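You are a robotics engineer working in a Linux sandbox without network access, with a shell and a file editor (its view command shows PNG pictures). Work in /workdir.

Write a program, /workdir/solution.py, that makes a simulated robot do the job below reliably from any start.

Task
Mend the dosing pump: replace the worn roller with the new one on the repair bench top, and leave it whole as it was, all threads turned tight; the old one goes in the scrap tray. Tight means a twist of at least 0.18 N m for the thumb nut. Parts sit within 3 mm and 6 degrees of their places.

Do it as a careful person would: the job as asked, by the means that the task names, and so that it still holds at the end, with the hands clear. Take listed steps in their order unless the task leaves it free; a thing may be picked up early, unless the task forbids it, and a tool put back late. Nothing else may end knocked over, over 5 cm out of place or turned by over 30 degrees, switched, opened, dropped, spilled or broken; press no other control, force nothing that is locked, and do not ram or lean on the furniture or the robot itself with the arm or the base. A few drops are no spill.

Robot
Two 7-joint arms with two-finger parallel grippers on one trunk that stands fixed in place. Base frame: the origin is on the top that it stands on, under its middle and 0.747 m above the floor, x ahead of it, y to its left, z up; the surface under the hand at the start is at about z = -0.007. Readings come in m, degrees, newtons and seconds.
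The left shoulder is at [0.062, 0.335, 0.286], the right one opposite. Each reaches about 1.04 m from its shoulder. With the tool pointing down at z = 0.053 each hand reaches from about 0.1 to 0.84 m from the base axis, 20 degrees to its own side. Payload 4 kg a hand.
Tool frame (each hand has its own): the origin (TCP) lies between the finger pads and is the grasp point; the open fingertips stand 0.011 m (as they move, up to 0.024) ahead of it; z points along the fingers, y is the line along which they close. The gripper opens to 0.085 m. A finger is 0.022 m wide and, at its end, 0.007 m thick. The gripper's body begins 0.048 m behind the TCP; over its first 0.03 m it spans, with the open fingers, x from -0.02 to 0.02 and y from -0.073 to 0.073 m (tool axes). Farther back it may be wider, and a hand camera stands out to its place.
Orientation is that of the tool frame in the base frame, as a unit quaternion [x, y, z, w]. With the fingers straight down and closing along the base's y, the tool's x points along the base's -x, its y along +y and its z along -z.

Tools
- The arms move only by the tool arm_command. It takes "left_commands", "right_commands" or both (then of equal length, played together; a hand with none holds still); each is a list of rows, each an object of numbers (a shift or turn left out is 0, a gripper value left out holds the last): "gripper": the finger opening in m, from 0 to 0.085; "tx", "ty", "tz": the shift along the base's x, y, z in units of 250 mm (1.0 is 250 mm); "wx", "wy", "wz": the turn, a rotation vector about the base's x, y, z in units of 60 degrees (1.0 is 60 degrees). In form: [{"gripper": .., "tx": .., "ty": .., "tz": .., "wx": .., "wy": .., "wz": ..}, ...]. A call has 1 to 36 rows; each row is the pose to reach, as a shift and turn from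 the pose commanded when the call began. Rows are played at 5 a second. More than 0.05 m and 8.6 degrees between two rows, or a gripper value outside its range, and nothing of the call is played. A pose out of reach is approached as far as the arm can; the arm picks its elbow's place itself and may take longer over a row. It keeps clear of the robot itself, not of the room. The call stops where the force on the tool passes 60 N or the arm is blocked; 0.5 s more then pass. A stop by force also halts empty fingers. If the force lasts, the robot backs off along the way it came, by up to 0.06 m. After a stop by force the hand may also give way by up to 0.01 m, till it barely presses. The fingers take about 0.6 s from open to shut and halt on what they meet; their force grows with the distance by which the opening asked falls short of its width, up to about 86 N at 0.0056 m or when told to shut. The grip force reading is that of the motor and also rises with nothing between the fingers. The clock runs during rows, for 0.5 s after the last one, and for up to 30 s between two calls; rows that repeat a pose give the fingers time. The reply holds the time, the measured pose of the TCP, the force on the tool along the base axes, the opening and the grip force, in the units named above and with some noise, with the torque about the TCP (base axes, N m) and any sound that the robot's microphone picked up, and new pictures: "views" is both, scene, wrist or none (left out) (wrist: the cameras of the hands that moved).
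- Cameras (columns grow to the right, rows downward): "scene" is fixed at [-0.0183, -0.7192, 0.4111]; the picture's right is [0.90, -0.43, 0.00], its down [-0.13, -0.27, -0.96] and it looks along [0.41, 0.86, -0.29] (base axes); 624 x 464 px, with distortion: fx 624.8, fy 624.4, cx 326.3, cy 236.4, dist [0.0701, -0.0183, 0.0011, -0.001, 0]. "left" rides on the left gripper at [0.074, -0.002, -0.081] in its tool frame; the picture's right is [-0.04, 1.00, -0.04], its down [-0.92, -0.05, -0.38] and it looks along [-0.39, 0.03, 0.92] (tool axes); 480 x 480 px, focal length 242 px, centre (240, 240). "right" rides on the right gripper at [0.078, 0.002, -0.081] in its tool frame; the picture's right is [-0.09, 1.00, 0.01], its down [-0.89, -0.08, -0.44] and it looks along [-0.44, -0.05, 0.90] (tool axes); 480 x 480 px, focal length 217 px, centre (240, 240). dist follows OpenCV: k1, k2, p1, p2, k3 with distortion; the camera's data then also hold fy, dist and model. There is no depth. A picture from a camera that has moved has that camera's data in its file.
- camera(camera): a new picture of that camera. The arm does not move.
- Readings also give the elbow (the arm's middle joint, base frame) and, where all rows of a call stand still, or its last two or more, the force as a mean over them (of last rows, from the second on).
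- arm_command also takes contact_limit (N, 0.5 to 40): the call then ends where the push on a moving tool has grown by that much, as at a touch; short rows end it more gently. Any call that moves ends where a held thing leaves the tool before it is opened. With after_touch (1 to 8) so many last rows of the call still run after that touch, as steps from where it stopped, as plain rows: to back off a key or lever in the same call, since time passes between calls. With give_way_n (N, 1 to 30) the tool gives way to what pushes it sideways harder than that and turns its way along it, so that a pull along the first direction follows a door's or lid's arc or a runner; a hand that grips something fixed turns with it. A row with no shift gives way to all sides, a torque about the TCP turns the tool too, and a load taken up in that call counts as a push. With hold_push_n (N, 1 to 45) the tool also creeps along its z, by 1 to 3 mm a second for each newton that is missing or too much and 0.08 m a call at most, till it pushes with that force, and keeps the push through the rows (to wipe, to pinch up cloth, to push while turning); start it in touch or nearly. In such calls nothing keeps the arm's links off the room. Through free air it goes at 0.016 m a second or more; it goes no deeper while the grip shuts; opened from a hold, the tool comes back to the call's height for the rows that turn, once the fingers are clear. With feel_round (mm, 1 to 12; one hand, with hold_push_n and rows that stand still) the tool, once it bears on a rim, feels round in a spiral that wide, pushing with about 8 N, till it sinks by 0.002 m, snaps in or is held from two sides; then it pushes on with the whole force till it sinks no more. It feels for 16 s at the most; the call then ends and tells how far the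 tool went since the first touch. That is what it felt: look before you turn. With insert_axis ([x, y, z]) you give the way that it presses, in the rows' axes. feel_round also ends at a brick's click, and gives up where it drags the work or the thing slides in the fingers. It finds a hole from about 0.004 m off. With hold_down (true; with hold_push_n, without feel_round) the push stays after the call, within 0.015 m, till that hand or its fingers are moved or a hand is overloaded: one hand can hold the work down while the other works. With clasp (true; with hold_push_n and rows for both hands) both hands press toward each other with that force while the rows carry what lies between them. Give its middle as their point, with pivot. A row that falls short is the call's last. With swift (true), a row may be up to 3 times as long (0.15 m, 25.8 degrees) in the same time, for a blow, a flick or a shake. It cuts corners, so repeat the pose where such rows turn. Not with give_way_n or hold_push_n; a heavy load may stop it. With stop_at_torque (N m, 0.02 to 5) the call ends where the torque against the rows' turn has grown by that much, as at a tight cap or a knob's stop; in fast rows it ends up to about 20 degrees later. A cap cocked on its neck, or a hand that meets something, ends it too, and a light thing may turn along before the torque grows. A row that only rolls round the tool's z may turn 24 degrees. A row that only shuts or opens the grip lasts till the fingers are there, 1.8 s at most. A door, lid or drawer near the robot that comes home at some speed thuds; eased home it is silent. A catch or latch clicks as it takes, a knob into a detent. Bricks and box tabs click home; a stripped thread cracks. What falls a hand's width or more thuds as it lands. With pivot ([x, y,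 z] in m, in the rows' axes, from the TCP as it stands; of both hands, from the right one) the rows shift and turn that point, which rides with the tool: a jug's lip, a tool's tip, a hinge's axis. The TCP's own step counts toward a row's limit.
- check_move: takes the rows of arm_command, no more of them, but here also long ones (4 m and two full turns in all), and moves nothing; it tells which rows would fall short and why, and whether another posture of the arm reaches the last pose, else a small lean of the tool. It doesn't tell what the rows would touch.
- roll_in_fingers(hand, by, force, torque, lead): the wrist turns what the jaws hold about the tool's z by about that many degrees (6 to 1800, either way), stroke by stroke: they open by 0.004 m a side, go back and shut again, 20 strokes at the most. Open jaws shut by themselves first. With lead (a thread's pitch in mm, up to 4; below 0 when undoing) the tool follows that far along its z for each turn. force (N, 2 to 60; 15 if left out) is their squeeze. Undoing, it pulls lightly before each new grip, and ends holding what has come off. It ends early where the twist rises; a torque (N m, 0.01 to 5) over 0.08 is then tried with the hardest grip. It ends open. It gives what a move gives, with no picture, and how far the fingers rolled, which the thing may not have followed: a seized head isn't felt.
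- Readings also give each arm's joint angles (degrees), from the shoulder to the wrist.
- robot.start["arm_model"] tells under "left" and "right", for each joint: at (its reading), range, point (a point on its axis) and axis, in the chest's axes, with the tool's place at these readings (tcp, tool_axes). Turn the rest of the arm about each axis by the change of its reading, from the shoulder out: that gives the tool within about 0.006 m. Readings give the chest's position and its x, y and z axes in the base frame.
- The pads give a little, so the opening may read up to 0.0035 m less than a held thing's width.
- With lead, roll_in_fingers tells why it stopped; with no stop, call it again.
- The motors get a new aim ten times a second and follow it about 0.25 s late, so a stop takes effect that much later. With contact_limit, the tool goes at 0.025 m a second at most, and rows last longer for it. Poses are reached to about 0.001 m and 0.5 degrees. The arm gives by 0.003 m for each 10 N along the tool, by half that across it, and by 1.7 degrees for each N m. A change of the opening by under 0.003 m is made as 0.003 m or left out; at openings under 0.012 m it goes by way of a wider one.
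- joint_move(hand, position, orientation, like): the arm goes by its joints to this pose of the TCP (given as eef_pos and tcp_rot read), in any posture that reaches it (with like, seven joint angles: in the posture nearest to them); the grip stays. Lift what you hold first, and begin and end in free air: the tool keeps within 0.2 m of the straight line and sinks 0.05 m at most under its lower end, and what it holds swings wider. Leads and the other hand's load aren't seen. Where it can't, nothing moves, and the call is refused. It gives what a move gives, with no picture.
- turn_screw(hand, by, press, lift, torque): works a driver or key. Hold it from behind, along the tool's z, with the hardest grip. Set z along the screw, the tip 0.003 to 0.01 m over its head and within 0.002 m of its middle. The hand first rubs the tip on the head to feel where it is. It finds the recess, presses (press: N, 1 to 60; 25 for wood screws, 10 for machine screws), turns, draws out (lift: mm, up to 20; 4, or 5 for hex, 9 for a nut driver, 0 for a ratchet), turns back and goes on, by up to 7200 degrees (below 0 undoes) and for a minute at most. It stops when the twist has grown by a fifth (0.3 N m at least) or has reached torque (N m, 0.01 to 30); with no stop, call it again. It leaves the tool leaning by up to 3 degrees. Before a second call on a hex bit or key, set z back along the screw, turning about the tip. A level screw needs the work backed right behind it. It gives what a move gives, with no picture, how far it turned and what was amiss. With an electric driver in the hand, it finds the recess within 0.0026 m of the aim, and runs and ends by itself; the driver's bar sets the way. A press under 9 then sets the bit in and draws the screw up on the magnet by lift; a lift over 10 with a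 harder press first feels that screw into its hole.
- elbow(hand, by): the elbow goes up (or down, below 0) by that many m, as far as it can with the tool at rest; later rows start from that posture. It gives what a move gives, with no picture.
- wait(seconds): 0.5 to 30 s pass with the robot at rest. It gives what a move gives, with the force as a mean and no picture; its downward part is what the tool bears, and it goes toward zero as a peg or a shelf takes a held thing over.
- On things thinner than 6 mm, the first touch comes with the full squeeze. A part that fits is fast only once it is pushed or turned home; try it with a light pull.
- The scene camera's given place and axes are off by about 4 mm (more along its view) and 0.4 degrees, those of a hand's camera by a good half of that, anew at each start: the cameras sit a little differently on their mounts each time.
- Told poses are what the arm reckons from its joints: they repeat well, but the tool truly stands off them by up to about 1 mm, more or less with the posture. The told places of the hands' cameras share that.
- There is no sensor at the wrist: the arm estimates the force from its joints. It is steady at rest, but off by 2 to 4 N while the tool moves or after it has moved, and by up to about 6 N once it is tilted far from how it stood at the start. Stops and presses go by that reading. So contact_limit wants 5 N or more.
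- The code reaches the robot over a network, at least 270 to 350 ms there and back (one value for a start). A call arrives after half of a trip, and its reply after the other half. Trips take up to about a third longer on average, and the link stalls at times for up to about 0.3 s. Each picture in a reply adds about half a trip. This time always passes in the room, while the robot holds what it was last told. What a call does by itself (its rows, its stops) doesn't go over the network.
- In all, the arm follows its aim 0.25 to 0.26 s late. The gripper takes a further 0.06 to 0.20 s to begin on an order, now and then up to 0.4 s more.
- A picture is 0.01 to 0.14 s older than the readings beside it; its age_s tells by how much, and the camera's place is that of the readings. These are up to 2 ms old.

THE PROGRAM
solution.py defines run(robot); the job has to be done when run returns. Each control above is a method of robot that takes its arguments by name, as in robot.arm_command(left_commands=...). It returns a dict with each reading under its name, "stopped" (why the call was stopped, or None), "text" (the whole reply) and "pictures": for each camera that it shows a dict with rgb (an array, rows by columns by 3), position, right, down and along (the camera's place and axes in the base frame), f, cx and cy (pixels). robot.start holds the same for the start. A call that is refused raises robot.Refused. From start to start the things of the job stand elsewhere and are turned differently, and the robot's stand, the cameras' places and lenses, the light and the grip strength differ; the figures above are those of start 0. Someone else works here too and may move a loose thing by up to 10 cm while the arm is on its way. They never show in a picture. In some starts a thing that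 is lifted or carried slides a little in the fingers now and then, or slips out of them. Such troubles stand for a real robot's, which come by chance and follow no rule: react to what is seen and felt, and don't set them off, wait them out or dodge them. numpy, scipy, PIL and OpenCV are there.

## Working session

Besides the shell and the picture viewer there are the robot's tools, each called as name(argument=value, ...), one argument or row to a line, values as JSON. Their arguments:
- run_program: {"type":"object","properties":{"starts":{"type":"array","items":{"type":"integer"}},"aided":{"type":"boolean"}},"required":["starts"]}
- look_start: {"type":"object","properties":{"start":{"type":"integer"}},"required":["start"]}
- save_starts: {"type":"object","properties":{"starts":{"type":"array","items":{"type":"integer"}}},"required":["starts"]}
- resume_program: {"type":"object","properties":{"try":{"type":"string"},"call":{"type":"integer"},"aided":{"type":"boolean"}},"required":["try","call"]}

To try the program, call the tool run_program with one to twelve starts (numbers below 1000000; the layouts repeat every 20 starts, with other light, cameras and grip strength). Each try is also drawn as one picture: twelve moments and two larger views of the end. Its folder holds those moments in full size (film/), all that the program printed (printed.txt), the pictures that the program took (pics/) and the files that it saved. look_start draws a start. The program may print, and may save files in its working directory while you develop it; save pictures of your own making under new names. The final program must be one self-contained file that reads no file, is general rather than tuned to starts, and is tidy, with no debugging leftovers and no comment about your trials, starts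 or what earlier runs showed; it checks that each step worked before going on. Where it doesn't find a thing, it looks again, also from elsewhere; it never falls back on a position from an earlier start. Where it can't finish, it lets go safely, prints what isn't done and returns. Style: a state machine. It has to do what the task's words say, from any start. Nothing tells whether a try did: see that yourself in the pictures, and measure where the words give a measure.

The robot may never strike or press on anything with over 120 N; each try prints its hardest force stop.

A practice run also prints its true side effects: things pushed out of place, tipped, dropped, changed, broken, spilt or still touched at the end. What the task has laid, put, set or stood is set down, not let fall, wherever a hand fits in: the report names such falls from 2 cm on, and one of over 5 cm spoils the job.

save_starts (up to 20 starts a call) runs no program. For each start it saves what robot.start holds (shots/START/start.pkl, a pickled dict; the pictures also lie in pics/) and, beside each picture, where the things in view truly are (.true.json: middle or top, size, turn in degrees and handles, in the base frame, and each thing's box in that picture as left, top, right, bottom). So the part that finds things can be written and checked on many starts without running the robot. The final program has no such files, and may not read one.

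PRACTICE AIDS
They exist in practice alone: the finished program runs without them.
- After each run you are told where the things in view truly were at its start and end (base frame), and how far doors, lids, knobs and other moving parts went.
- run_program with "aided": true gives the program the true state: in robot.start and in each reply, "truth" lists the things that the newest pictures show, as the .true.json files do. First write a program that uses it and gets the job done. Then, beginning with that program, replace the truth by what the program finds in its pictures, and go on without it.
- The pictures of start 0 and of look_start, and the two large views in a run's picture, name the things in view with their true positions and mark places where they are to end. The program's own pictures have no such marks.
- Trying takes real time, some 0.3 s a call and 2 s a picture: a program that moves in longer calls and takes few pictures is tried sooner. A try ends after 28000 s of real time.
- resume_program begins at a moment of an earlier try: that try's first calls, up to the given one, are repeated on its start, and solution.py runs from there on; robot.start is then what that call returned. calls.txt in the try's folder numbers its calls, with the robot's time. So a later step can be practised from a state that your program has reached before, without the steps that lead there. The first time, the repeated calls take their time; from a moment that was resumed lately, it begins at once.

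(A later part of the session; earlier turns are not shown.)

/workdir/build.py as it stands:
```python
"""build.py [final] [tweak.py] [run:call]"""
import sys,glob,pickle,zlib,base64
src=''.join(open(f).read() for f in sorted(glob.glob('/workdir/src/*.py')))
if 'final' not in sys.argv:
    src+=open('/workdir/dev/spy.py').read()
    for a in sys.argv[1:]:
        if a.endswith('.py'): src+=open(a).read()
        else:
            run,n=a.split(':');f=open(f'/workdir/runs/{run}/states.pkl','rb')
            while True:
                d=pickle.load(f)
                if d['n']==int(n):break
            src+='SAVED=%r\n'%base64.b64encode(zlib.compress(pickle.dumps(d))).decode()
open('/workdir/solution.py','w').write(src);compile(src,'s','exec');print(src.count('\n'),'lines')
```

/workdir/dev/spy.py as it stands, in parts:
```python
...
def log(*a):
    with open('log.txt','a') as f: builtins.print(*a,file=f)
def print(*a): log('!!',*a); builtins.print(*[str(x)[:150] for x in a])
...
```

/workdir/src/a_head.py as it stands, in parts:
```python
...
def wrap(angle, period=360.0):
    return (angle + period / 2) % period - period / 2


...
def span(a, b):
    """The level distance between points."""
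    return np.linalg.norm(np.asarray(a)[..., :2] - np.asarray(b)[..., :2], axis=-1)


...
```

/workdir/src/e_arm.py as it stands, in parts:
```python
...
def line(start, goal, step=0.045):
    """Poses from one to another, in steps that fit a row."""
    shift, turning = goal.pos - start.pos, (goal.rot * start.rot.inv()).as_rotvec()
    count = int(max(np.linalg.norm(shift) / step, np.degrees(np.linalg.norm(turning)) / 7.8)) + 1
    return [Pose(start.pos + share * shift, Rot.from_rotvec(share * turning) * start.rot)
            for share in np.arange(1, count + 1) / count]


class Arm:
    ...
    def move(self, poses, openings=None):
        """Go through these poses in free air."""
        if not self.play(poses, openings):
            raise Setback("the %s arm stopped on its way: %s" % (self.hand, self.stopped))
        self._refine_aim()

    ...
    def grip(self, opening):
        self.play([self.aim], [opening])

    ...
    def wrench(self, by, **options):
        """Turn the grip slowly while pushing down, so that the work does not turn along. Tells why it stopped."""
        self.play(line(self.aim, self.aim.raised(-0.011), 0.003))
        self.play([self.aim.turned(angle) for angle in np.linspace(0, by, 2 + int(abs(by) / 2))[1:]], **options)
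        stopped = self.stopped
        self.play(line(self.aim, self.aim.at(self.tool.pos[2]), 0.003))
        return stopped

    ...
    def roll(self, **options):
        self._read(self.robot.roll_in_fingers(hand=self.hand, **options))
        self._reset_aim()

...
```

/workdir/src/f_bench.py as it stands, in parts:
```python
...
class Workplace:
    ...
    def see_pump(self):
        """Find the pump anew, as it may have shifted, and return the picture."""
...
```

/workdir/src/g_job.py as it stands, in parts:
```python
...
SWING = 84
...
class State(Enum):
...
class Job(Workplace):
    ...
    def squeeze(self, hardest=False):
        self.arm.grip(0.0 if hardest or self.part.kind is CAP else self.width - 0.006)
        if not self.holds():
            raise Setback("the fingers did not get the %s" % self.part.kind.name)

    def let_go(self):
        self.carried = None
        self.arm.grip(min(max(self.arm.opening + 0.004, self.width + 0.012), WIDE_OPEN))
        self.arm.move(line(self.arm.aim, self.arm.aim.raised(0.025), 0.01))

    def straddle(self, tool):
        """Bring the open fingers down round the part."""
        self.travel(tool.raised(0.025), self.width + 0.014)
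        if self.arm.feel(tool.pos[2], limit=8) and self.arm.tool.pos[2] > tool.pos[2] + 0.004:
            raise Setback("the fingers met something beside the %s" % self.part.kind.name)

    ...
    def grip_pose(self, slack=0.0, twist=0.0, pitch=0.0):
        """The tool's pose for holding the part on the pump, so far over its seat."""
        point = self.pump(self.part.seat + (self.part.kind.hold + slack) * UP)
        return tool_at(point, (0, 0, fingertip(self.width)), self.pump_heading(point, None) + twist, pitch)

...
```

```bash
cd /workdir && sed -n 392,440p runs/040_start100/log.txt | cut -c1-300; grep '^#' runs/040_start100/log.txt | tail -42 | cut -c1-50 | paste - - -
```

```text
# CHECK_SEAT thumb nut call 295 real 1338
  296 travel<look 5 t891 [257.9 -153.0 182.5] h42.9 p0 w85.2 g0 F[0 -1 1] T-0.19 q71,4,32,129,-4,47,6 e2 
  297 PIC right
 = pump [290.5 -122.2 -7.1] y-78.89 s0.9973 [0.0 0.0 5.5] [0.6 -3.9 2.2] | true [289.0 -123.0] y-79.0 t0 z[-0.007, 0.11]
  298 travel<feel_top 5 t894 [248.8 -74.8 157.9] h54.3 p0 w0.0 g36 F[1 -1 2] T-0.10 q76,14,28,123,-10,44,12 e4 
  299 feel<touch<feel_top 1 t895 [249.3 -74.4 152.2] h54.3 p0 w0.0 g36 F[1 0 1] T0.02 q76,15,28,124,-10,43,13 e4 
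  300 feel<touch<feel_top 19 t898 [249.6 -74.6 143.1] h54.3 p0 w0.0 g39 F[0 0 3] T0.13 q75,16,27,124,-11,42,14 e4 TOUCH10
  301 feel_top 1 t899 [249.0 -74.8 166.9] h54.3 p0 w0.0 g36 F[1 0 -0] T-0.15 q76,13,28,122,-8,46,11 e4 
 = top 118.8 (+0.7) | true [249.0 -75.0] y-96.0 t0 z[0.078, 0.119]
# SCREW_ON thumb nut call 301 real 1347
  302 travel<straddle 14 t903 [249.6 -74.4 157.3] h138.3 p0 w38.7 g0 F[-0 -0 1] T-0.04 q62,14,10,123,-4,44,89 e1 
  303 feel<straddle<screw_on 2 t905 [249.1 -75.0 131.7] h138.2 p-0 w38.7 g0 F[0 0 2] T-0.01 q61,17,10,125,-4,38,90 e1 
  304 turn_nut<screw_on 36 t916 [249.4 -75.0 131.5] h138.4 p0 w32.4 g0 F[-1 0 1] T-0.14 q28,20,-32,124,16,40,68 e-7 
  305 turn_nut<screw_on 36 t928 [249.3 -74.8 130.7] h138.5 p-0 w32.4 g0 F[-1 0 1] T-0.08 q29,20,-31,124,17,39,68 e-6 
  306 turn_nut<screw_on 36 t939 [249.3 -74.7 129.6] h138.4 p-0 w32.4 g0 F[1 0 0] T-0.10 q29,20,-31,124,16,39,68 e-6 
  307 turn_nut<screw_on 36 t950 [249.4 -75.5 128.7] h138.4 p-0 w32.4 g0 F[-1 0 1] T-0.03 q29,20,-30,124,16,39,68 e-6 
  308 turn_nut<screw_on 36 t962 [249.5 -75.3 127.9] h138.4 p0 w32.4 g0 F[-1 0 0] T-0.19 q29,20,-30,124,16,39,68 e-6 
  309 turn_nut<screw_on 18 t968 [248.9 -74.9 127.2] h138.4 p0 w32.4 g0 F[-0 0 2] T-0.19 q30,20,-30,125,16,38,68 e-6 
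# TIGHTEN thumb nut call 309 real 1482
  310 tighten 1 t969 [248.9 -74.8 127.2] h138.3 p0 w32.4 g0 F[-0 0 2] T-0.20 q30,20,-30,124,16,38,68 e-6  NUT-66 PUMP-80
  311 roll<tighten 0 t1028 [249.2 -76.6 126.1] h-60.0 p0 w36.0 g0 F[1 -0 0] T-0.08 q85,20,41,126,-21,40,-90 e8  NUT122 PUMP75 fingers rolled: 720.0 strokes: 7
  312 tighten 21 t1032 [249.3 -75.3 125.7] h174.3 p-0 w36.0 g0 F[1 1 1] T-0.02 q109,47,91,128,-54,66,-175 e26  NUT122 PUMP75 right hand out of reach, approached as far as the arm can: row 17 (row 17: the arm would m
!! TIGHTEN: the right arm stopped on its way: out of reach
# BACK_OFF thumb nut call 312 real 1651
  313 grip<let_go<back_off 1 t1033 [249.1 -75.5 125.7] h174.3 p0 w40.0 g0 F[1 1 1] T-0.02 q109,47,91,128,-54,66,-175 e25 
  314 let_go<back_off 3 t1034 [249.2 -75.3 127.5] h174.3 p0 w40.0 g0 F[1 1 -0] T-0.09 q110,47,91,127,-54,66,-175 e25  right hand out of reach, approached as far as the arm can: row 1 (row 1: the arm would mee
!! BACK_OFF: the right arm stopped on its way: out of reach
# NEXT_STEP thumb nut call 314 real 1652
# GRIP_ON_PUMP thumb nut call 314 real 1652
  315 travel<look 19 t1035 [249.3 -75.3 127.4] h174.3 p0 w40.0 g0 F[1 1 -0] T-0.09 q110,47,91,127,-54,66,-175 e25  right hand out of reach, approached as far as the arm can: row 1 (row 1: the arm would mee
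  316 travel<look<look_at_pump 6 t1036 [249.2 -75.3 127.4] h174.3 p0 w40.0 g0 F[1 1 -0] T-0.08 q110,47,91,127,-54,66,-175 e25  right hand out of reach, approached as far as the arm can: row 1 (row 1: the arm would mee
  317 adopt<travel<look<look_at_pump 0 t1046 [369.4 -48.5 380.5] h42.7 p0 w40.0 g0 F[-0 0 -0] T-0.20 q44,14,2,76,-0,89,1 e0 
  318 travel<look 12 t1050 [257.9 -153.2 182.3] h43.2 p-0 w84.8 g0 F[0 1 0] T0.00 q40,5,-1,128,-0,47,2 e-0 
  319 PIC right
  320 travel<look 15 t1055 [246.7 -109.2 337.6] h-17.1 p0 w84.8 g0 F[0 0 -0] T-0.17 q50,-3,0,104,0,79,-67 e0 
  321 PIC right
  322 travel<look 21 t1060 [300.9 -165.9 337.7] h103.3 p0 w84.8 g0 F[-1 0 1] T-0.12 q44,-3,10,103,0,79,69 e-0 
  323 PIC right
  324 travel<look 10 t1064 [247.6 -53.6 182.2] h107.2 p0 w84.8 g0 F[1 -1 1] T-0.06 q60,13,5,118,-2,50,53 e0 
  325 PIC right
 = pump [230.3 -6.8 -7.1] y76.52 s0.9973 [0.0 0.0 0.0] [0.6 -3.9 2.2] | true [232.0 -7.0] y76.0 t0 z[-0.007, 0.11]
  326 travel<straddle 20 t1070 [248.4 -67.5 151.0] h-28.7 p-0 w38.4 g0 F[-0 0 2] T0.01 q83,17,36,123,-14,44,-66 e6 
  327 feel<straddle<grip_on_pump 2 t1072 [247.9 -67.5 125.7] h-28.7 p-0 w38.4 g0 F[0 1 3] T0.03 q81,20,34,126,-18,39,-63 e6 
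# UNSCREW thumb nut call 327 real 1678
  328 grip<squeeze<unscrew 1 t1073 [248.0 -67.4 125.7] h-28.7 p-0 w24.4 g49 F[0 2 3] T0.01 q81,20,34,126,-18,39,-63 e6 
  329 wrench<unscrew 4 t1075 [248.0 -67.4 125.6] h-28.7 p-0 w24.4 g48 F[-4 -4 33] T0.02 q81,20,34,126,-18,39,-63 e6  NUT122 PUMP76
  330 wrench<unscrew 31 t1082 [249.3 -66.4 125.7] h31.3 p0 w24.4 g49 F[-2 -3 27] T-0.05 q68,19,18,125,-10,38,-12 e3  NUT-180 PUMP77
  331 wrench<unscrew 4 t1084 [248.9 -66.6 125.7] h31.3 p0 w24.4 g49 F[1 1 0] T-0.04 q68,18,18,125,-10,37,-12 e3  NUT-180 PUMP77
  332 grip<unscrew 1 t1085 [248.2 -67.1 125.5] h31.3 p-0 w32.8 g0 F[1 0 0] T-0.04 q68,19,18,125,-10,38,-12 e3 
# CHECK_SEAT shaft cap call 255 real 1252	# PRESS_HOME shaft cap call 261 real 1262	# NEXT_STEP shaft cap call 267 real 1276
# SEEK cover call 267 real 1276	# PICK_UP cover call 269 real 1279	# FIT cover call 273 real 1284
# CHECK_SEAT cover call 278 real 1304	# NEXT_STEP cover call 284 real 1317	# SEEK thumb nut call 284 real 1317
# PICK_UP thumb nut call 286 real 1320	# FIT thumb nut call 290 real 1324	# CHECK_SEAT thumb nut call 295 real 1338
# SCREW_ON thumb nut call 301 real 1347	# TIGHTEN thumb nut call 309 real 1482	# BACK_OFF thumb nut call 312 real 1651
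# NEXT_STEP thumb nut call 314 real 1652	# GRIP_ON_PUMP thumb nut call 314 real 1652	# UNSCREW thumb nut call 327 real 1678
# DRAW_OFF thumb nut call 343 real 1971	# FIT thumb nut call 345 real 1974	# CHECK_SEAT thumb nut call 350 real 1989
# SCREW_ON thumb nut call 356 real 1999	# TIGHTEN thumb nut call 364 real 2165	# NEXT_STEP thumb nut call 378 real 2338
# SEEK thumb nut call 378 real 2338	# PICK_UP thumb nut call 380 real 2341	# FIT thumb nut call 384 real 2345
# CHECK_SEAT thumb nut call 389 real 2362	# SCREW_ON thumb nut call 395 real 2374	# TIGHTEN thumb nut call 403 real 2514
# NEXT_STEP thumb nut call 417 real 2666	# SEEK thumb nut call 417 real 2666	# NEXT_STEP thumb nut call 489 real 2789
# SEEK thumb nut call 491 real 2792	# PICK_UP thumb nut call 623 real 3004	# FIT thumb nut call 627 real 3009
# CHECK_SEAT thumb nut call 632 real 3019	# SCREW_ON thumb nut call 638 real 3028	# TIGHTEN thumb nut call 649 real 3148
# NEXT_STEP thumb nut call 660 real 3288	# INSPECT thumb nut call 660 real 3288	# WITHDRAW thumb nut call 666 real 3298
```

```bash
cd /workdir && cat tg.sh; for s in 100 116 108; do echo == $s; ./tg.sh 040_start$s | cut -c1-230 | head -40; done; sed -n 1,58p dev/spy.py
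```

```text
#!/bin/bash
for r in "$@"; do echo "== $r"; awk '/# SCREW_ON/{c=1} c' runs/$r/log.txt | grep -E "^ = pump|roll<|wrench<[a-z_<]* ([5-9]|[1-9][0-9]) |^!!|^ = top" | sed -E 's/ q[-0-9,]+ e[-0-9]+//; s/the twist at the wrist rose to the torque asked for/ROSE/; s/\((left|right) hand\): the torque grew.*//; s/ s[01]\.[0-9]+ .*//; s/ t[0-9]+ \[/ [/; s/wrench<turn_firmly<tighten/W/; s/\| true.*//' | cut -c1-150 | head -${N:-60}; done
== 100
== 040_start100
  311 roll<tighten 0 [249.2 -76.6 126.1] h-60.0 p0 w36.0 g0 F[1 -0 0] T-0.08  NUT122 PUMP75 fingers rolled: 720.0 strokes: 7
!! TIGHTEN: the right arm stopped on its way: out of reach
!! BACK_OFF: the right arm stopped on its way: out of reach
 = pump [230.3 -6.8 -7.1] y76.52
  330 wrench<unscrew 31 [249.3 -66.4 125.7] h31.3 p0 w24.4 g49 F[-2 -3 27] T-0.05  NUT-180 PUMP77
 = pump [227.1 -7.8 -7.1] y80.02
 = top 119.1 (+1.0) 
  366 roll<tighten 0 [247.2 -65.5 126.0] h-14.8 p-0 w36.0 g0 F[0 1 1] T-0.09 ROSE NUT-137 PUMP77 fingers rolled: 494.0 strokes: 5
  370 W 14 [249.7 -65.7 125.6] h47.6 p0 w24.4 g49 F[1 -2 2] T-0.03 stopped in row 6 
  373 W 5 [250.4 -63.8 125.4] h39.6 p1 w24.4 g49 F[-2 -4 27] T-0.04  NUT-151 PUMP77
 = pump [231.8 -4.8 -7.1] y76.76
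 = pump [232.2 -4.3 -7.1] y76.65
 = top 119.2 (+1.1) 
  405 roll<tighten 0 [273.5 42.2 126.5] h25.0 p-0 w36.0 g0 F[-0 1 1] T-0.04 ROSE NUT-24 PUMP74 fingers rolled: 535.0 strokes: 5
  409 W 14 [277.1 43.4 126.0] h48.4 p1 w24.1 g49 F[-2 2 0] T0.07 stopped in row 8 
 = pump [231.0 0.9 -7.1] y72.89
!! SEEK: the right arm stopped on its way: out of reach
 = pump [231.0 1.0 -7.1] y72.96
 = pump [231.2 0.7 -7.1] y72.92
 = top 119.1 (+1.0) 
  651 roll<tighten 0 [169.2 22.0 126.8] h5.8 p0 w36.0 g0 F[0 0 0] T-0.06 ROSE NUT-19 PUMP71 fingers rolled: 483.0 strokes: 5
  655 W 14 [172.8 22.9 125.4] h46.9 p1 w24.4 g49 F[1 1 24] T0.48  NUT-39 PUMP66
 = pump [230.4 -4.5 -7.1] y66.58
 = pump [230.6 -4.3 -7.5] y66.54
!! The pump is mended and the worn roller is scrapped.
== 116
== 040_start116
  336 roll<tighten 0 [365.6 -134.5 119.7] h-42.5 p0 w34.7 g0 F[-0 -0 -1] T0.16 ROSE NUT83 PUMP6 fingers rolled: 503.0 strokes: 5
  340 W 14 [365.4 -134.7 120.7] h17.7 p0 w23.2 g62 F[1 0 0] T-0.02 stopped in row 10 
 = pump [414.7 -98.6 -8.6] y5.82
 = pump [414.9 -98.7 -8.6] y5.85
 = pump [414.8 -98.8 -8.6] y5.87
 = top 112.8 (+0.6) 
  401 roll<tighten 0 [470.2 -122.6 120.2] h-35.6 p-0 w35.2 g0 F[1 1 -1] T0.14 ROSE NUT94 PUMP6 fingers rolled: 667.0 strokes: 6
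  405 W 14 [470.2 -123.4 120.1] h20.1 p0 w23.7 g62 F[-0 2 -0] T0.07 stopped in row 5 
  408 W 5 [470.2 -123.2 120.0] h12.1 p1 w23.7 g62 F[-7 -2 20] T0.57  NUT82 PUMP6
 = pump [414.7 -98.6 -8.6] y5.80
 = pump [414.8 -98.4 -8.6] y5.78
 = top 112.8 (+0.6) 
  439 roll<tighten 0 [408.5 -37.7 121.0] h-23.3 p0 w35.2 g0 F[-1 1 -2] T0.16 ROSE NUT-16 PUMP6 fingers rolled: 673.0 strokes: 6
  443 W 14 [408.5 -38.0 120.4] h34.4 p0 w23.7 g62 F[0 2 0] T0.36 stopped in row 5 
  446 W 5 [408.4 -38.0 120.3] h25.4 p0 w23.7 g62 F[-5 -4 21] T0.54  NUT-31 PUMP6
 = pump [414.8 -98.2 -8.6] y5.79
 = pump [414.8 -98.6 -8.2] y5.79
!! The pump is mended and the worn roller is scrapped.
== 108
== 040_start108
  316 roll<tighten 0 [423.9 -33.8 123.7] h-0.1 p-0 w34.8 g0 F[1 0 2] T0.03 ROSE NUT-172 PUMP-9 fingers rolled: 482.0 strokes: 5
  320 W 14 [423.2 -32.8 123.2] h36.4 p0 w23.3 g55 F[2 -2 0] T-0.11 stopped in row 3 
  323 W 7 [423.3 -32.6 123.0] h24.8 p0 w23.3 g55 F[-4 -6 20] T0.39  NUT175 PUMP-10
 = pump [479.0 -12.1 -4.4] y-9.92
 = pump [479.0 -12.1 -4.4] y-9.99
 = top 113.9 (-0.7) 
  353 roll<tighten 0 [525.2 -51.6 123.0] h10.1 p-0 w34.8 g0 F[1 0 1] T0.00 ROSE NUT76 PUMP-12 fingers rolled: 641.0 strokes: 6
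  357 W 14 [525.9 -48.5 122.6] h18.6 p0 w23.3 g55 F[3 -2 2] T-0.03 stopped in row 8 
 = pump [481.1 -9.5 -4.4] y-12.04
 = pump [481.2 -9.0 -4.4] y-12.22
 = top 113.9 (-0.7) 
  392 roll<tighten 0 [494.3 49.7 123.2] h20.0 p1 w34.8 g0 F[1 1 0] T0.06 ROSE NUT-62 PUMP-12 fingers rolled: 640.0 strokes: 6
  396 W 14 [494.3 50.2 122.9] h33.2 p0 w23.3 g55 F[3 -0 -1] T0.06 stopped in row 6 
 = pump [484.4 -8.3 -4.4] y-11.38
 = pump [484.3 -8.7 -4.5] y-11.35
!! The pump is mended and the worn roller is scrapped.


# ---- development wrapper ----
import builtins, time, pickle, traceback, re as _re
_T0=time.time()
def log(*a):
    with open('log.txt','a') as f: builtins.print(*a,file=f)
def print(*a): log('!!',*a); builtins.print(*[str(x)[:150] for x in a])
def mm(v): return '['+' '.join('%.1f'%(x*1000) for x in np.ravel(v))+']'
class Spy:
    def __init__(s,robot): s.r=robot;s.start=robot.start;s.Refused=robot.Refused;s.n=0;s.truth=robot.start.get('truth',[]);s.hook=None
    def __getattr__(s,name):
        def call(**k):
            if time.time()-_T0>9000 or s.n>1000: raise SystemExit('practice cap')
            s.n+=1;o=getattr(s.r,name)(**k);s.truth=o.get('truth',s.truth)
            h=k.get('hand') or k.get('camera') or ('left' if 'left_commands' in k else 'right')
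            if name=='camera': log(' ',s.n,'PIC',h);return o
            t=Pose(o[h+'_eef_pos'],Rot.from_quat(o[h+'_tcp_rot']))
            sh=np.array([0.062,0.335 if h=='left' else -0.335,0.286])
            who='<'.join(f.name for f in traceback.extract_stack()[-2:-6:-1] if f.name not in('play','move','run','wrapped','<listcomp>'))
            ex=[l[:90] for l in o['text'].split('\n') if not l.startswith(('left_','right_','chest','time','left joints','right joints','stops so far','stopped'))]
            if 'tight' in who or 'wrench' in who:
                nn=[x for x in s.truth if x['name']=='thumb nut' and span(x['centre'],t.pos)<0.02];pp=[x for x in s.truth if x['name']=='pump body']
                if nn and pp: ex=['NUT%.0f PUMP%.0f'%(wrap(nn[0]['yaw']-pp[0]['yaw']),pp[0]['yaw'])]+ex
            log(' ',s.n,who,len(k.get(h+'_commands',[])),'t%.0f'%o['time_s'],mm(t.pos),'h%.1f p%.0f w%.1f g%.0f'%(t.yaw,tool_pitch(t),o[h+'_gripper_width']*1e3,o[h+'_gripper_force']),'F[%.0f %.0f %.0f]'%tuple(o[h+'_force']),'T%.2f'%o[h+'_torque'][2],'q'+','.join('%.0f'%q for q in o[h+'_joint angles']),'e%.0f'%(100*(np.array(o[h+'_elbow'])-sh)@unit(bearing(t.pos-sh)+90)),_re.sub(r'stopped in row (\d+) \(\w+ hand\): the force on the tool changed by as much.*',r'TOUCH\1',o['stopped'] or '')[:110],*ex)
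            return o
        return call
TN={'thumb nut':'thumb nut','cover':'pump cover','shaft cap':'shaft cap','rotor plate':'rotor plate','new roller':'roller','worn roller':'worn roller'}
def instrument(job,spy):
    def true(name,pos):
        c=[t for t in spy.truth if t['name']==name and 'centre' in t]
        if not c: return ''
        t=min(c,key=lambda t:np.linalg.norm(np.array(t['centre'])-pos));return '| true %s y%s t%s z%s'%(mm(t['centre'][:2]),t['yaw'],t['tilt'],t['foot_top_z'])
    def after(name,f):
        g=getattr(job,name)
        def wrapped(*a,**k):
            r=g(*a,**k);f(r,*a);return r
        setattr(job,name,wrapped)
    pump=lambda *a:log(' = pump',mm(job.pump.pos),'y%.2f s%.4f'%(wrap(job.pump.yaw+90),job.pump.scale),mm([n.slack for n in job.nuts]),mm(job.arm.mount[:3]),true('pump body',job.pump.pos))
    after('measure_pump',pump);after('see_pump',pump)
    for nm in ('examine','stands'): after(nm,lambda r,p,*a:log(' = part',p.kind.name,r,p.place.name,*((mm(p.pose.pos),'y%.1f t%.0f ax%.0f'%(wrap(p.pose.yaw+90),p.pose.tilt,bearing(p.pose.axis)),true(TN[p.kind.name],p.pose.pos)) if p.pose else ())))
    after('feel_top',lambda r,p:log(' = top %.1f (%+.1f)'%(r*1e3,(r-p[2])*1e3),true(TN[job.part.kind.name] if job.part else 'pump cover',p)))
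    for arm in job.arms:
        def mk(arm,g):
            def wrapped():
                v=g()
                with open('views.pkl','ab') as f: pickle.dump(dict(n=spy.n,hand=arm.hand,tool=_p(arm.tool),opening=arm.opening,mount=arm.mount.tolist(),pump=_p(job.pump),truth=spy.truth,part=job.parts.index(job.part) if job.part else None,who=[f.name for f in traceback.extract_stack()],parts=_parts(job)),f)
                return v
            return wrapped
        arm.view=mk(arm,arm.view)
    for st in State:
        if st is State.END: continue
        def make(st,g):
            def wrapped():
                log('#',st.name,job.part.kind.name if job.part else '','call',spy.n,'real %.0f'%(time.time()-_T0))
                if st is State.NEXT_STEP: save(job,spy)
                return g()
            return wrapped
```

```bash
cd /workdir && cat > solution.py <<'EOF'
def run(robot):
    def show(tag,o):
        T=robot.camera(camera='right').get('truth',[])
        p=o['right_eef_pos']
        n=[t for t in T if t['name']=='thumb nut' and abs(t['centre'][0]-p[0])+abs(t['centre'][1]-p[1])<0.03];b=[t for t in T if t['name']=='pump body']
        print(tag,o['stopped'],[l for l in o['text'].split('\n') if l.startswith(('fingers','strokes'))],[(t['yaw'],t['foot_top_z']) for t in n],[t['yaw'] for t in b],o['right_gripper_force'])
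    for k in (dict(torque=0.03),dict(torque=0.05),dict(),dict(torque=0.08)):
        o=robot.roll_in_fingers(hand='right',by=720 if k.get('torque')==0.03 else 60,lead=1.0,**k);show(k,o)
EOF
grep -n "THREAD" src/b_model.py
```

```text
19:THREAD_LEAD = 0.001
20:THREAD_LENGTH = 0.0055
47:           width=0.0244, hold=0.03, entry=0.007, top=0.041 * UP, proud=THREAD_LENGTH, lying_tilt=77)
```

resume_program(
  try="040_start100",
  call=310,
  aided=true,
)

```text
start 100: the program ran to its end; ended at 1055 s after 8 calls; force stops 0; side effects: none; picture: runs/041_start100/film.png
truly, at the start (base frame, m): roller middle [0.412, -0.19, 0.006], turned -104.0 degrees; roller middle [0.304, -0.146, 0.071], turned -84.0 degrees; roller middle [0.299, -0.102, 0.071], turned -84.0 degrees; rotor plate middle [0.282, -0.126, 0.092], turned -84.0 degrees; pump cover middle [0.3, -0.124, 0.093], turned -84.0 degrees; shaft cap middle [0.289, -0.126, 0.108], turned -84.0 degrees; thumb nut middle [0.351, -0.119, 0.092], turned -84.0 degrees; thumb nut middle [0.251, -0.075, 0.094], turned -58.0 degrees; thumb nut middle [0.263, -0.183, 0.092], turned -84.0 degrees; worn roller middle [0.263, -0.128, 0.071], turned -84.0 degrees; head scrap top [0.358, 0.172, -0.003], turned -97.0 degrees; leaflet middle [0.602, -0.06, 0.124], turned -88.0 degrees; scrap tray middle [0.358, 0.172, 0.008], turned -97.0 degrees; pump body middle [0.287, -0.126, 0.052], turned -84.0 degrees; leaflet middle [0.855, -0.103, 0.124], turned 85.0 degrees
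truly, at the end (base frame, m): roller middle [0.222, -0.124, 0.071], turned -163.0 degrees; roller middle [0.239, -0.164, 0.071], turned -126.0 degrees; roller middle [0.265, -0.129, 0.071], turned -126.0 degrees; rotor plate middle [0.237, -0.135, 0.092], turned -126.0 degrees; pump cover middle [0.251, -0.146, 0.093], turned -127.0 degrees; shaft cap middle [0.242, -0.139, 0.108], turned 162.0 degrees; thumb nut middle [0.23, 0.069, 0.014], turned -102.0 degrees; thumb nut middle [0.249, -0.076, 0.092], turned 11.0 degrees; worn roller middle [0.353, 0.162, 0.01], turned -23.0 degrees; head scrap top [0.358, 0.172, -0.003], turned -97.0 degrees; pump body middle [0.241, -0.138, 0.052], turned -126.0 degrees; scrap tray middle [0.358, 0.172, 0.008], turned -97.0 degrees; leaflet middle [0.602, -0.06, 0.124], turned -88.0 degrees
{'torque': 0.03} the twist at the wrist rose to the torque asked for ['fingers rolled: 493.0', 'strokes: 5'] [(73.0, [0.072, 0.113])] [-79.0] 0.1
{'torque': 0.05} the twist at the wrist rose to the torque asked for ['fingers rolled: 1.0', 'strokes: 2'] [(72.0, [0.072, 0.113])] [-80.0] 0.0
{} None ['fingers rolled: 60.0', 'strokes: 2'] [(12.0, [0.072, 0.113])] [-121.0] 0.0
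{'torque': 0.08} the twist at the wrist rose to the torque asked for ['fingers rolled: 0.0', 'strokes: 2'] [(11.0, [0.072, 0.113])] [-126.0] 0.0
```

```bash
cd /workdir && cat > solution.py <<'EOF'
def run(robot):
    def show(tag,o):
        T=robot.camera(camera='right').get('truth',[])
        p=o['right_eef_pos']
        n=[t for t in T if t['name']=='thumb nut' and abs(t['centre'][0]-p[0])+abs(t['centre'][1]-p[1])<0.03];b=[t for t in T if t['name']=='pump body']
        print(tag,(o['stopped'] or '')[:12],[l for l in o['text'].split('\n') if l.startswith(('fingers'))],n[0]['yaw']-b[0]['yaw'],b[0]['yaw'],o['right_torque'][2],o['right_force'][2])
    for t in (0.01,0.015,0.02,0.05):
        o=robot.roll_in_fingers(hand='right',by=720,lead=1.0,torque=t);show(t,o)
    robot.arm_command(right_commands=[dict(gripper=0.0)])
    show('down',robot.arm_command(right_commands=[dict(tz=-0.011*k) for k in (1,2,3,4)]))
    for i in range(8): show(4*i+4,robot.arm_command(right_commands=[dict(wz=-k/60) for k in (2,4,4,4,4)]))
EOF
```

```text
(no output)
```

resume_program(
  try="040_start100",
  call=310,
  aided=true,
)

```text
start 100: the program ran to its end; ended at 1073 s after 27 calls; force stops 0; side effects: head nut2 is still touched; picture: runs/042_start100/film.png
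truly, at the start (base frame, m): roller middle [0.412, -0.19, 0.006], turned -104.0 degrees; roller middle [0.304, -0.146, 0.071], turned -84.0 degrees; roller middle [0.299, -0.102, 0.071], turned -84.0 degrees; rotor plate middle [0.282, -0.126, 0.092], turned -84.0 degrees; pump cover middle [0.3, -0.124, 0.093], turned -84.0 degrees; shaft cap middle [0.289, -0.126, 0.108], turned -84.0 degrees; thumb nut middle [0.351, -0.119, 0.092], turned -84.0 degrees; thumb nut middle [0.251, -0.075, 0.094], turned -58.0 degrees; thumb nut middle [0.263, -0.183, 0.092], turned -84.0 degrees; worn roller middle [0.263, -0.128, 0.071], turned -84.0 degrees; head scrap top [0.358, 0.172, -0.003], turned -97.0 degrees; leaflet middle [0.602, -0.06, 0.124], turned -88.0 degrees; scrap tray middle [0.358, 0.172, 0.008], turned -97.0 degrees; pump body middle [0.287, -0.126, 0.052], turned -84.0 degrees; leaflet middle [0.855, -0.103, 0.124], turned 85.0 degrees
truly, at the end (base frame, m): roller middle [0.265, -0.126, 0.071], turned -117.0 degrees; roller middle [0.306, -0.142, 0.071], turned -81.0 degrees; roller middle [0.299, -0.098, 0.071], turned -81.0 degrees; rotor plate middle [0.283, -0.123, 0.092], turned -81.0 degrees; pump cover middle [0.301, -0.12, 0.093], turned -81.0 degrees; shaft cap middle [0.29, -0.122, 0.108], turned -153.0 degrees; thumb nut middle [0.23, 0.069, 0.014], turned -102.0 degrees; thumb nut middle [0.25, -0.073, 0.092], turned 44.0 degrees; worn roller middle [0.353, 0.162, 0.01], turned -23.0 degrees; head scrap top [0.358, 0.172, -0.003], turned -97.0 degrees; pump body middle [0.288, -0.122, 0.052], turned -81.0 degrees; scrap tray middle [0.358, 0.172, 0.008], turned -97.0 degrees; leaflet middle [0.602, -0.06, 0.124], turned -88.0 degrees
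0.01 the twist at ['fingers rolled: 1.0'] -68.0 -80.0 -0.12 1.4
0.015 the twist at ['fingers rolled: 1.0'] -71.0 -80.0 -0.02 1.0
0.02 the twist at ['fingers rolled: 2.0'] -76.0 -80.0 -0.1 -0.8
0.05 the twist at ['fingers rolled: 482.0'] 153.0 -79.0 -0.04 0.3
down  [] 153.0 -79.0 0.02 29.0
4  [] 149.0 -79.0 0.05 28.8
8  [] 146.0 -79.0 0.13 27.9
12  [] 141.0 -79.0 -0.19 28.9
16  [] 139.0 -80.0 0.0 28.4
20  [] 134.0 -80.0 -0.28 32.9
24  [] 131.0 -80.0 -0.14 32.9
28  [] 128.0 -81.0 0.29 26.2
32  [] 125.0 -81.0 0.24 20.6
```

```bash
cd /workdir && grep -l "torque=" runs/*/solution.py | cut -d/ -f2 | cut -c1-3 | uniq | while read n; do f=$(ls -d runs/${n}_* | head -1); echo "$n $(ls -d runs/${n}_* | wc -l) $(grep -h -o 'SNUG, TIGHT = [0-9., ]*\|roll[a-z_]*(.*torque=[A-Za-z0-9_.]*' $f/solution.py | tr '\n' ' ' | cut -c1-150)"; done | awk '{k=$0; sub(/^[0-9]+ [0-9]+/,"",k); if(k!=p) print; p=k}'
```

```text
006 4 
008 2 roll_in_fingers(hand=a.hand,by=1800,lead=1,torque=0.25 
009 1 
011 1 roll_in_fingers(hand='left',by=360,lead=1,torque=0.3 
012 2 roll(by=900, lead=1000 * THREAD_LEAD, torque=TIGHT 
014 2 roll(by=900, lead=1000 * THREAD_LEAD, torque=0.25 
018 2 roll(by=900, lead=1000 * THREAD_LEAD, torque=0.25 roll(by=900,lead=1,torque=0.25 
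019 2 roll(by=900, lead=1000 * THREAD_LEAD, torque=0.25 roll(by=900,lead=1,torque=tq 
020 1 roll(by=900, lead=1000 * THREAD_LEAD, torque=TIGHT 
025 6 SNUG, TIGHT = 0.2, 0.3   roll(by=900, lead=1000 * THREAD_LEAD, torque=torque 
027 6 SNUG, TIGHT = 0.12, 0.3   roll(by=720, lead=1000 * THREAD_LEAD, torque=SNUG 
041 1 
042 1 roll_in_fingers(hand='right',by=720,lead=1.0,torque=t 
```

```bash
cd /workdir && ls -d runs/0{08,09,11,18,19,26}_*; grep -h -B3 -A12 "torque=tq" runs/019_*/solution.py | head -24 | cut -c1-220; for d in runs/019_*; do grep -E "rolled|^!!" $d/log.txt | sed -E 's/ q[-0-9,]+ e[-0-9]+//; s/the twist at the wrist rose to the torque asked for/ROSE/; s/ t[0-9]+ \[[^]]*\]//' | cut -c1-150 | head -16; done
```

```text
runs/008_start0
runs/008_start6
runs/009_start1
runs/011_start1
runs/018_start41
runs/018_start42
runs/019_start41
runs/019_start43
runs/026_start25
runs/026_start27
runs/026_start35
            T=min([t for t in spy.truth if t['name']=='thumb nut'],key=lambda t:span(t['centre'],arm.tool.pos));P=[t for t in spy.truth if t['name']=='pump body']
            return 'nut %.0f pump %.0f'%(wrap(T['yaw']-P[0]['yaw']),P[0]['yaw']) if P else T['yaw']
        def test(tq,step,n):
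            y=arm.aim.yaw;o=arm.play([arm.aim.turned(-step*k) for k in range(1,n+1)],stop_at_torque=tq)
            log('>> test',tq,step,'ran out' if o else 'STOP','turned %.1f'%wrap(arm.tool.yaw-y),ty(),arm.heard,arm.stopped[:0])
        for nut,tq in zip(job.nuts,(0.25,0.35,0.25)):
            job.part=nut;job.see_pump()
            job.straddle(job.grip_pose(nut.slack,-SWING));log('>> start',ty())
            arm.grip(0);s=arm.aim;arm.play([s.turned(a) for a in range(3,16,3)]);arm.grip(job.width+0.008)
            arm.move(line(arm.aim,job.grip_pose(nut.slack,-SWING)))
            nut.slack=job.turn_nut(nut.slack,1)
            arm.move(line(arm.aim,job.grip_pose(nut.slack,SWING)))
            if nut is job.nuts[2]:
                arm.grip(0);log('>> loose',ty())
                for t in (0.1,0.15,0.2,0.3):test(t,2,10)
                for t in (0.15,0.15,0.15,0.2,0.2,0.3,0.3,0.4,0.5):test(t,2,20)
            else:
                arm.roll(by=900,lead=1,torque=tq)
                log('>> roll',tq,ty())
                arm.move(line(arm.aim,job.grip_pose()));arm.grip(0)
                test(0.3,2,10);test(0.3,2,10)
            arm.grip(job.width+0.008);job.let_go()
        return State.END
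    job.next_step=next_step
  43 roll<next_step 0 h-94.2 p0 w35.5 g0 F[-1 0 -1] T0.01 ROSE fingers rolled: 187.0 strokes: 3
  65 roll<next_step 0 h-97.7 p-0 w35.5 g0 F[0 -0 -1] T-0.06 ROSE fingers rolled: 194.0 strokes: 3
!! Not done: the roller is not upright on the bench; the thumb nut is not upright on the bench; the thumb nut is not upright on the bench; the thumb n
  43 roll<next_step 0 h-15.1 p0 w34.8 g0 F[-1 -0 2] T0.00 ROSE fingers rolled: 197.0 strokes: 3
  65 roll<next_step 0 h-26.1 p0 w34.8 g0 F[-1 1 1] T-0.07 ROSE fingers rolled: 197.0 strokes: 3
!! NEXT_STEP: the right arm stopped on its way: out of reach
  132 roll<next_step 0 h0.1 p-0 w36.0 g0 F[-0 -0 1] T-0.10 ROSE fingers rolled: 172.0 strokes: 3
  154 roll<next_step 0 h11.1 p-0 w36.0 g0 F[1 -1 2] T-0.14 ROSE fingers rolled: 147.0 strokes: 3
!! NEXT_STEP: the right arm stopped on its way: out of reach
  221 roll<next_step 0 h28.4 p-0 w35.1 g0 F[-3 1 0] T-0.10 ROSE fingers rolled: 147.0 strokes: 4
  243 roll<next_step 0 h-1.3 p0 w34.8 g0 F[1 -3 -0] T0.11 ROSE fingers rolled: 172.0 strokes: 3
!! NEXT_STEP: the right arm stopped on its way: out of reach
  310 roll<next_step 0 h24.8 p1 w34.8 g0 F[1 -1 0] T-0.09 ROSE fingers rolled: 147.0 strokes: 3
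  332 roll<next_step 0 h12.1 p-0 w35.1 g0 F[-0 -2 -2] T-0.08 ROSE fingers rolled: 147.0 strokes: 3
!! NEXT_STEP: the right arm stopped on its way: out of reach
  399 roll<next_step 0 h-17.2 p0 w35.1 g0 F[-1 -3 1] T-0.22 ROSE fingers rolled: 185.0 strokes: 3
  421 roll<next_step 0 h14.4 p0 w35.1 g0 F[0 -2 1] T0.11 ROSE fingers rolled: 147.0 strokes: 3
!! Not done: the roller is not upright on the bench; the thumb nut is not upright on the bench; the thumb nut is not upright on the bench; the thumb n
```

```bash
cd /workdir && cat > dev/x.py <<'EOF'
def tweak(job,spy):
    def next_step():
        arm=job.arm
        def ty():
            T=min([t for t in spy.truth if t['name']=='thumb nut'],key=lambda t:span(t['centre'],arm.tool.pos));P=[t for t in spy.truth if t['name']=='pump body']
            return wrap(T['yaw']-P[0]['yaw']),P[0]['yaw']
        for nut in sorted(job.nuts,key=lambda n:n.slack)[:2]:
            job.part=nut;job.see_pump()
            job.straddle(job.grip_pose(nut.slack,-SWING));a0,p0=ty();out='a0=%.0f'%a0
            job.squeeze(hardest=True);arm.wrench(90);arm.grip(job.width+0.008);out+=' loose %.0f |'%ty()[0];p0=ty()[1]
            for tq in (0.02,0.03,0.04,0.05,0.06,0.08,0.12,0.15,0.18,0.22,0.26,0.3):
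                arm.move(line(arm.aim,job.grip_pose(nut.slack,SWING)))
                arm.roll(by=100 if tq<0.07 else 20,lead=1,torque=tq);a,p=ty()
                out+=' %g%s:%.0f'%(tq*100,'' if arm.stopped else '!',a)+('(%.0f)'%wrap(p-p0) if p!=p0 else '')
                if abs(wrap(p-p0))>10: break
            log('>>',out);job.let_go()
        return State.END
    job.next_step=next_step
EOF
python3 build.py dev/quiet.py dev/x.py
```

```text
1790 lines
```

run_program(
  starts=[119,118,106,76,108,114],
  aided=true,
)

```text
start 119: the program ran to its end; ended at 457 s after 105 calls; force stops 0; side effects: none; picture: runs/043_start119/film.png
truly, at the start (base frame, m): roller middle [0.791, -0.01, 0.004], turned 72.0 degrees; roller middle [0.531, -0.027, 0.067], turned -18.0 degrees; roller middle [0.49, -0.014, 0.067], turned -18.0 degrees; rotor plate middle [0.505, -0.038, 0.088], turned -18.0 degrees; pump cover middle [0.51, -0.021, 0.089], turned -18.0 degrees; shaft cap middle [0.507, -0.033, 0.103], turned -18.0 degrees; thumb nut middle [0.525, 0.026, 0.088], turned -18.0 degrees; thumb nut middle [0.446, -0.046, 0.088], turned -18.0 degrees; thumb nut middle [0.548, -0.078, 0.088], turned -18.0 degrees; worn roller middle [0.499, -0.056, 0.067], turned -18.0 degrees; head scrap top [0.291, -0.003, -0.005], turned 33.0 degrees; leaflet middle [0.472, 0.223, 0.119], turned -7.0 degrees; pump body middle [0.506, -0.034, 0.048], turned -18.0 degrees; scrap tray middle [0.291, -0.003, 0.006], turned 33.0 degrees
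truly, at the end (base frame, m): roller middle [0.791, -0.01, 0.004], turned 72.0 degrees; roller middle [0.527, -0.032, 0.067], turned -19.0 degrees; roller middle [0.486, -0.018, 0.067], turned -19.0 degrees; rotor plate middle [0.501, -0.042, 0.088], turned -19.0 degrees; pump cover middle [0.507, -0.026, 0.089], turned -19.0 degrees; shaft cap middle [0.503, -0.037, 0.103], turned -19.0 degrees; thumb nut middle [0.523, 0.022, 0.088], turned -19.0 degrees; thumb nut middle [0.442, -0.048, 0.088], turned -55.0 degrees; thumb nut middle [0.543, -0.083, 0.088], turned -54.0 degrees; worn roller middle [0.495, -0.06, 0.067], turned -19.0 degrees; head scrap top [0.291, -0.003, -0.005], turned 33.0 degrees; pump body middle [0.502, -0.038, 0.048], turned -19.0 degrees; scrap tray middle [0.291, -0.003, 0.006], turned 33.0 degrees; leaflet middle [0.472, 0.223, 0.119], turned -7.0 degrees

start 118: the program ran to its end; ended at 467 s after 105 calls; force stops 0; side effects: none; picture: runs/043_start118/film.png
truly, at the start (base frame, m): roller middle [0.66, -0.069, 0.007], turned 27.0 degrees; roller middle [0.525, 0.009, 0.075], turned -15.0 degrees; roller middle [0.48, 0.021, 0.075], turned -15.0 degrees; rotor plate middle [0.498, -0.004, 0.096], turned -15.0 degrees; pump cover middle [0.503, 0.014, 0.098], turned -15.0 degrees; shaft cap middle [0.499, 0.002, 0.113], turned -15.0 degrees; thumb nut middle [0.517, 0.066, 0.097], turned -15.0 degrees; thumb nut middle [0.435, -0.015, 0.098], turned -110.0 degrees; thumb nut middle [0.546, -0.045, 0.097], turned -15.0 degrees; worn roller middle [0.492, -0.024, 0.075], turned -15.0 degrees; head scrap top [0.275, -0.055, -0.003], turned 55.0 degrees; leaflet middle [0.578, 0.304, 0.125], turned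 -10.0 degrees; pump body middle [0.499, 0.001, 0.054], turned -15.0 degrees; scrap tray middle [0.275, -0.055, 0.008], turned 55.0 degrees
truly, at the end (base frame, m): roller middle [0.66, -0.069, 0.007], turned 27.0 degrees; roller middle [0.524, 0.004, 0.075], turned -18.0 degrees; roller middle [0.48, 0.019, 0.075], turned -18.0 degrees; rotor plate middle [0.496, -0.008, 0.096], turned -18.0 degrees; pump cover middle [0.502, 0.01, 0.098], turned -18.0 degrees; shaft cap middle [0.498, -0.001, 0.113], turned -18.0 degrees; thumb nut middle [0.518, 0.061, 0.097], turned -49.0 degrees; thumb nut middle [0.433, -0.015, 0.098], turned -113.0 degrees; thumb nut middle [0.542, -0.051, 0.097], turned -57.0 degrees; worn roller middle [0.489, -0.027, 0.075], turned -18.0 degrees; head scrap top [0.275, -0.055, -0.003], turned 55.0 degrees; pump body middle [0.497, -0.003, 0.054], turned -18.0 degrees; leaflet middle [0.578, 0.304, 0.125], turned -10.0 degrees; scrap tray middle [0.275, -0.055, 0.008], turned 55.0 degrees; leaflet middle [0.392, 0.61, 0.125], turned -164.0 degrees

start 106: the program ran to its end; ended at 473 s after 105 calls; force stops 0; side effects: none; picture: runs/043_start106/film.png
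truly, at the start (base frame, m): roller middle [0.387, 0.017, 0.01], turned -33.0 degrees; roller middle [0.513, -0.005, 0.081], turned -172.0 degrees; roller middle [0.56, 0.002, 0.081], turned -172.0 degrees; rotor plate middle [0.534, 0.019, 0.103], turned -172.0 degrees; pump cover middle [0.536, 0.0, 0.105], turned -172.0 degrees; shaft cap middle [0.535, 0.012, 0.12], turned -172.0 degrees; thumb nut middle [0.544, -0.055, 0.103], turned -172.0 degrees; thumb nut middle [0.589, 0.055, 0.104], turned 157.0 degrees; thumb nut middle [0.471, 0.038, 0.104], turned 42.0 degrees; worn roller middle [0.531, 0.04, 0.081], turned -172.0 degrees; head scrap top [0.795, 0.02, 0.0], turned 154.0 degrees; leaflet middle [0.406, -0.245, 0.123], turned -170.0 degrees; pump body middle [0.534, 0.014, 0.059], turned -172.0 degrees
truly, at the end (base frame, m): roller middle [0.387, 0.017, 0.01], turned -33.0 degrees; roller middle [0.512, -0.005, 0.081], turned -172.0 degrees; roller middle [0.56, 0.002, 0.081], turned -172.0 degrees; rotor plate middle [0.533, 0.019, 0.103], turned -172.0 degrees; pump cover middle [0.536, -0.001, 0.105], turned -172.0 degrees; shaft cap middle [0.534, 0.012, 0.12], turned -172.0 degrees; thumb nut middle [0.543, -0.056, 0.103], turned 161.0 degrees; thumb nut middle [0.588, 0.054, 0.104], turned 157.0 degrees; thumb nut middle [0.471, 0.038, 0.103], turned 162.0 degrees; worn roller middle [0.53, 0.04, 0.081], turned -172.0 degrees; head scrap top [0.795, 0.02, 0.0], turned 154.0 degrees; pump body middle [0.534, 0.014, 0.059], turned -172.0 degrees; leaflet middle [0.406, -0.245, 0.123], turned -170.0 degrees; scrap tray middle [0.795, 0.02, 0.011], turned 154.0 degrees; brass piston middle [0.272, -0.848, 0.018], turned -2.0 degrees

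start 76: the program ran to its end; ended at 329 s after 85 calls; force stops 0; side effects: none; picture: runs/043_start76/film.png
truly, at the start (base frame, m): roller middle [0.577, 0.109, 0.003], turned 142.0 degrees; roller middle [0.436, -0.085, 0.066], turned 6.0 degrees; roller middle [0.393, -0.089, 0.066], turned 6.0 degrees; rotor plate middle [0.416, -0.106, 0.086], turned 6.0 degrees; pump cover middle [0.414, -0.088, 0.088], turned 6.0 degrees; shaft cap middle [0.416, -0.099, 0.102], turned 6.0 degrees; thumb nut middle [0.409, -0.039, 0.088], turned -141.0 degrees; thumb nut middle [0.366, -0.136, 0.087], turned 6.0 degrees; thumb nut middle [0.472, -0.124, 0.087], turned 6.0 degrees; worn roller middle [0.418, -0.124, 0.066], turned 6.0 degrees; head scrap top [0.203, -0.098, -0.005], turned -24.0 degrees; leaflet middle [0.306, 0.13, 0.118], turned -1.0 degrees; pump body middle [0.416, -0.101, 0.047], turned 6.0 degrees; scrap tray middle [0.203, -0.098, 0.005], turned -24.0 degrees
truly, at the end (base frame, m): roller middle [0.577, 0.109, 0.003], turned 142.0 degrees; roller middle [0.447, -0.095, 0.066], turned -17.0 degrees; roller middle [0.406, -0.083, 0.066], turned -17.0 degrees; rotor plate middle [0.421, -0.107, 0.086], turned -17.0 degrees; pump cover middle [0.427, -0.09, 0.088], turned -17.0 degrees; shaft cap middle [0.423, -0.101, 0.102], turned -17.0 degrees; thumb nut middle [0.441, -0.042, 0.088], turned -164.0 degrees; thumb nut middle [0.364, -0.114, 0.087], turned -17.0 degrees; thumb nut middle [0.465, -0.145, 0.087], turned -30.0 degrees; worn roller middle [0.416, -0.124, 0.066], turned -17.0 degrees; head scrap top [0.203, -0.098, -0.005], turned -24.0 degrees; pump body middle [0.423, -0.102, 0.047], turned -17.0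 degrees; scrap tray middle [0.203, -0.098, 0.005], turned -24.0 degrees; leaflet middle [0.306, 0.13, 0.118], turned -1.0 degrees; leaflet middle [0.421, 0.533, 0.118], turned -172.0 degrees

start 108: the program ran to its end; ended at 437 s after 101 calls; force stops 0; side effects: none; picture: runs/043_start108/film.png
truly, at the start (base frame, m): roller middle [0.593, -0.021, 0.008], turned 143.0 degrees; roller middle [0.502, -0.004, 0.07], turned -9.0 degrees; roller middle [0.46, 0.003, 0.07], turned -9.0 degrees; rotor plate middle [0.478, -0.019, 0.09], turned -9.0 degrees; pump cover middle [0.481, -0.002, 0.091], turned -9.0 degrees; shaft cap middle [0.479, -0.013, 0.105], turned -9.0 degrees; thumb nut middle [0.489, 0.047, 0.09], turned -9.0 degrees; thumb nut middle [0.423, -0.034, 0.091], turned -125.0 degrees; thumb nut middle [0.526, -0.051, 0.091], turned 140.0 degrees; worn roller middle [0.475, -0.037, 0.07], turned -9.0 degrees; head scrap top [0.31, -0.15, -0.001], turned -37.0 degrees; leaflet middle [0.456, 0.218, 0.135], turned 9.0 degrees; pump body middle [0.479, -0.014, 0.051], turned -9.0 degrees; scrap tray middle [0.31, -0.15, 0.01], turned -37.0 degrees
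truly, at the end (base frame, m): roller middle [0.593, -0.021, 0.008], turned 143.0 degrees; roller middle [0.486, -0.015, 0.07], turned -33.0 degrees; roller middle [0.451, 0.008, 0.07], turned -33.0 degrees; rotor plate middle [0.458, -0.019, 0.09], turned -33.0 degrees; pump cover middle [0.468, -0.004, 0.091], turned -33.0 degrees; shaft cap middle [0.462, -0.013, 0.105], turned -33.0 degrees; thumb nut middle [0.494, 0.037, 0.09], turned -56.0 degrees; thumb nut middle [0.402, -0.011, 0.09], turned -52.0 degrees; thumb nut middle [0.49, -0.067, 0.091], turned 116.0 degrees; worn roller middle [0.449, -0.034, 0.07], turned -33.0 degrees; head scrap top [0.31, -0.15, -0.001], turned -37.0 degrees; pump body middle [0.461, -0.015, 0.051], turned -33.0 degrees; leaflet middle [0.456, 0.218, 0.135], turned 9.0 degrees; scrap tray middle [0.31, -0.15, 0.01], turned -37.0 degrees; leaflet middle [0.472, 0.625, 0.135], turned -163.0 degrees

start 114: the program ran to its end; ended at 429 s after 105 calls; force stops 0; side effects: none; picture: runs/043_start114/film.png
truly, at the start (base frame, m): roller middle [0.371, -0.039, 0.012], turned 173.0 degrees; roller middle [0.474, -0.026, 0.082], turned -168.0 degrees; roller middle [0.521, -0.016, 0.082], turned -168.0 degrees; rotor plate middle [0.494, -0.001, 0.104], turned -168.0 degrees; pump cover middle [0.498, -0.02, 0.106], turned -168.0 degrees; shaft cap middle [0.495, -0.007, 0.122], turned -168.0 degrees; thumb nut middle [0.509, -0.074, 0.107], turned 115.0 degrees; thumb nut middle [0.546, 0.038, 0.107], turned 84.0 degrees; thumb nut middle [0.43, 0.014, 0.105], turned -168.0 degrees; worn roller middle [0.489, 0.02, 0.082], turned -168.0 degrees; head scrap top [0.718, 0.087, 0.002], turned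 167.0 degrees; leaflet middle [0.474, -0.3, 0.124], turned -177.0 degrees; pump body middle [0.495, -0.006, 0.061], turned -168.0 degrees
truly, at the end (base frame, m): roller middle [0.371, -0.039, 0.012], turned 173.0 degrees; roller middle [0.473, -0.027, 0.082], turned -172.0 degrees; roller middle [0.52, -0.02, 0.082], turned -172.0 degrees; rotor plate middle [0.494, -0.003, 0.104], turned -172.0 degrees; pump cover middle [0.497, -0.022, 0.106], turned -173.0 degrees; shaft cap middle [0.495, -0.01, 0.122], turned -173.0 degrees; thumb nut middle [0.504, -0.077, 0.107], turned 110.0 degrees; thumb nut middle [0.549, 0.032, 0.106], turned 95.0 degrees; thumb nut middle [0.432, 0.016, 0.105], turned 164.0 degrees; worn roller middle [0.491, 0.018, 0.082], turned -172.0 degrees; head scrap top [0.718, 0.087, 0.002], turned 167.0 degrees; pump body middle [0.495, -0.008, 0.061], turned -173.0 degrees; scrap tray middle [0.718, 0.087, 0.012], turned 167.0 degrees; leaflet middle [0.474, -0.3, 0.124], turned -177.0 degrees; leaflet middle [0.488, -0.631, 0.124], turned 11.0 degrees; brass piston middle [0.208, -0.858, 0.02], turned -5.0 degrees
```

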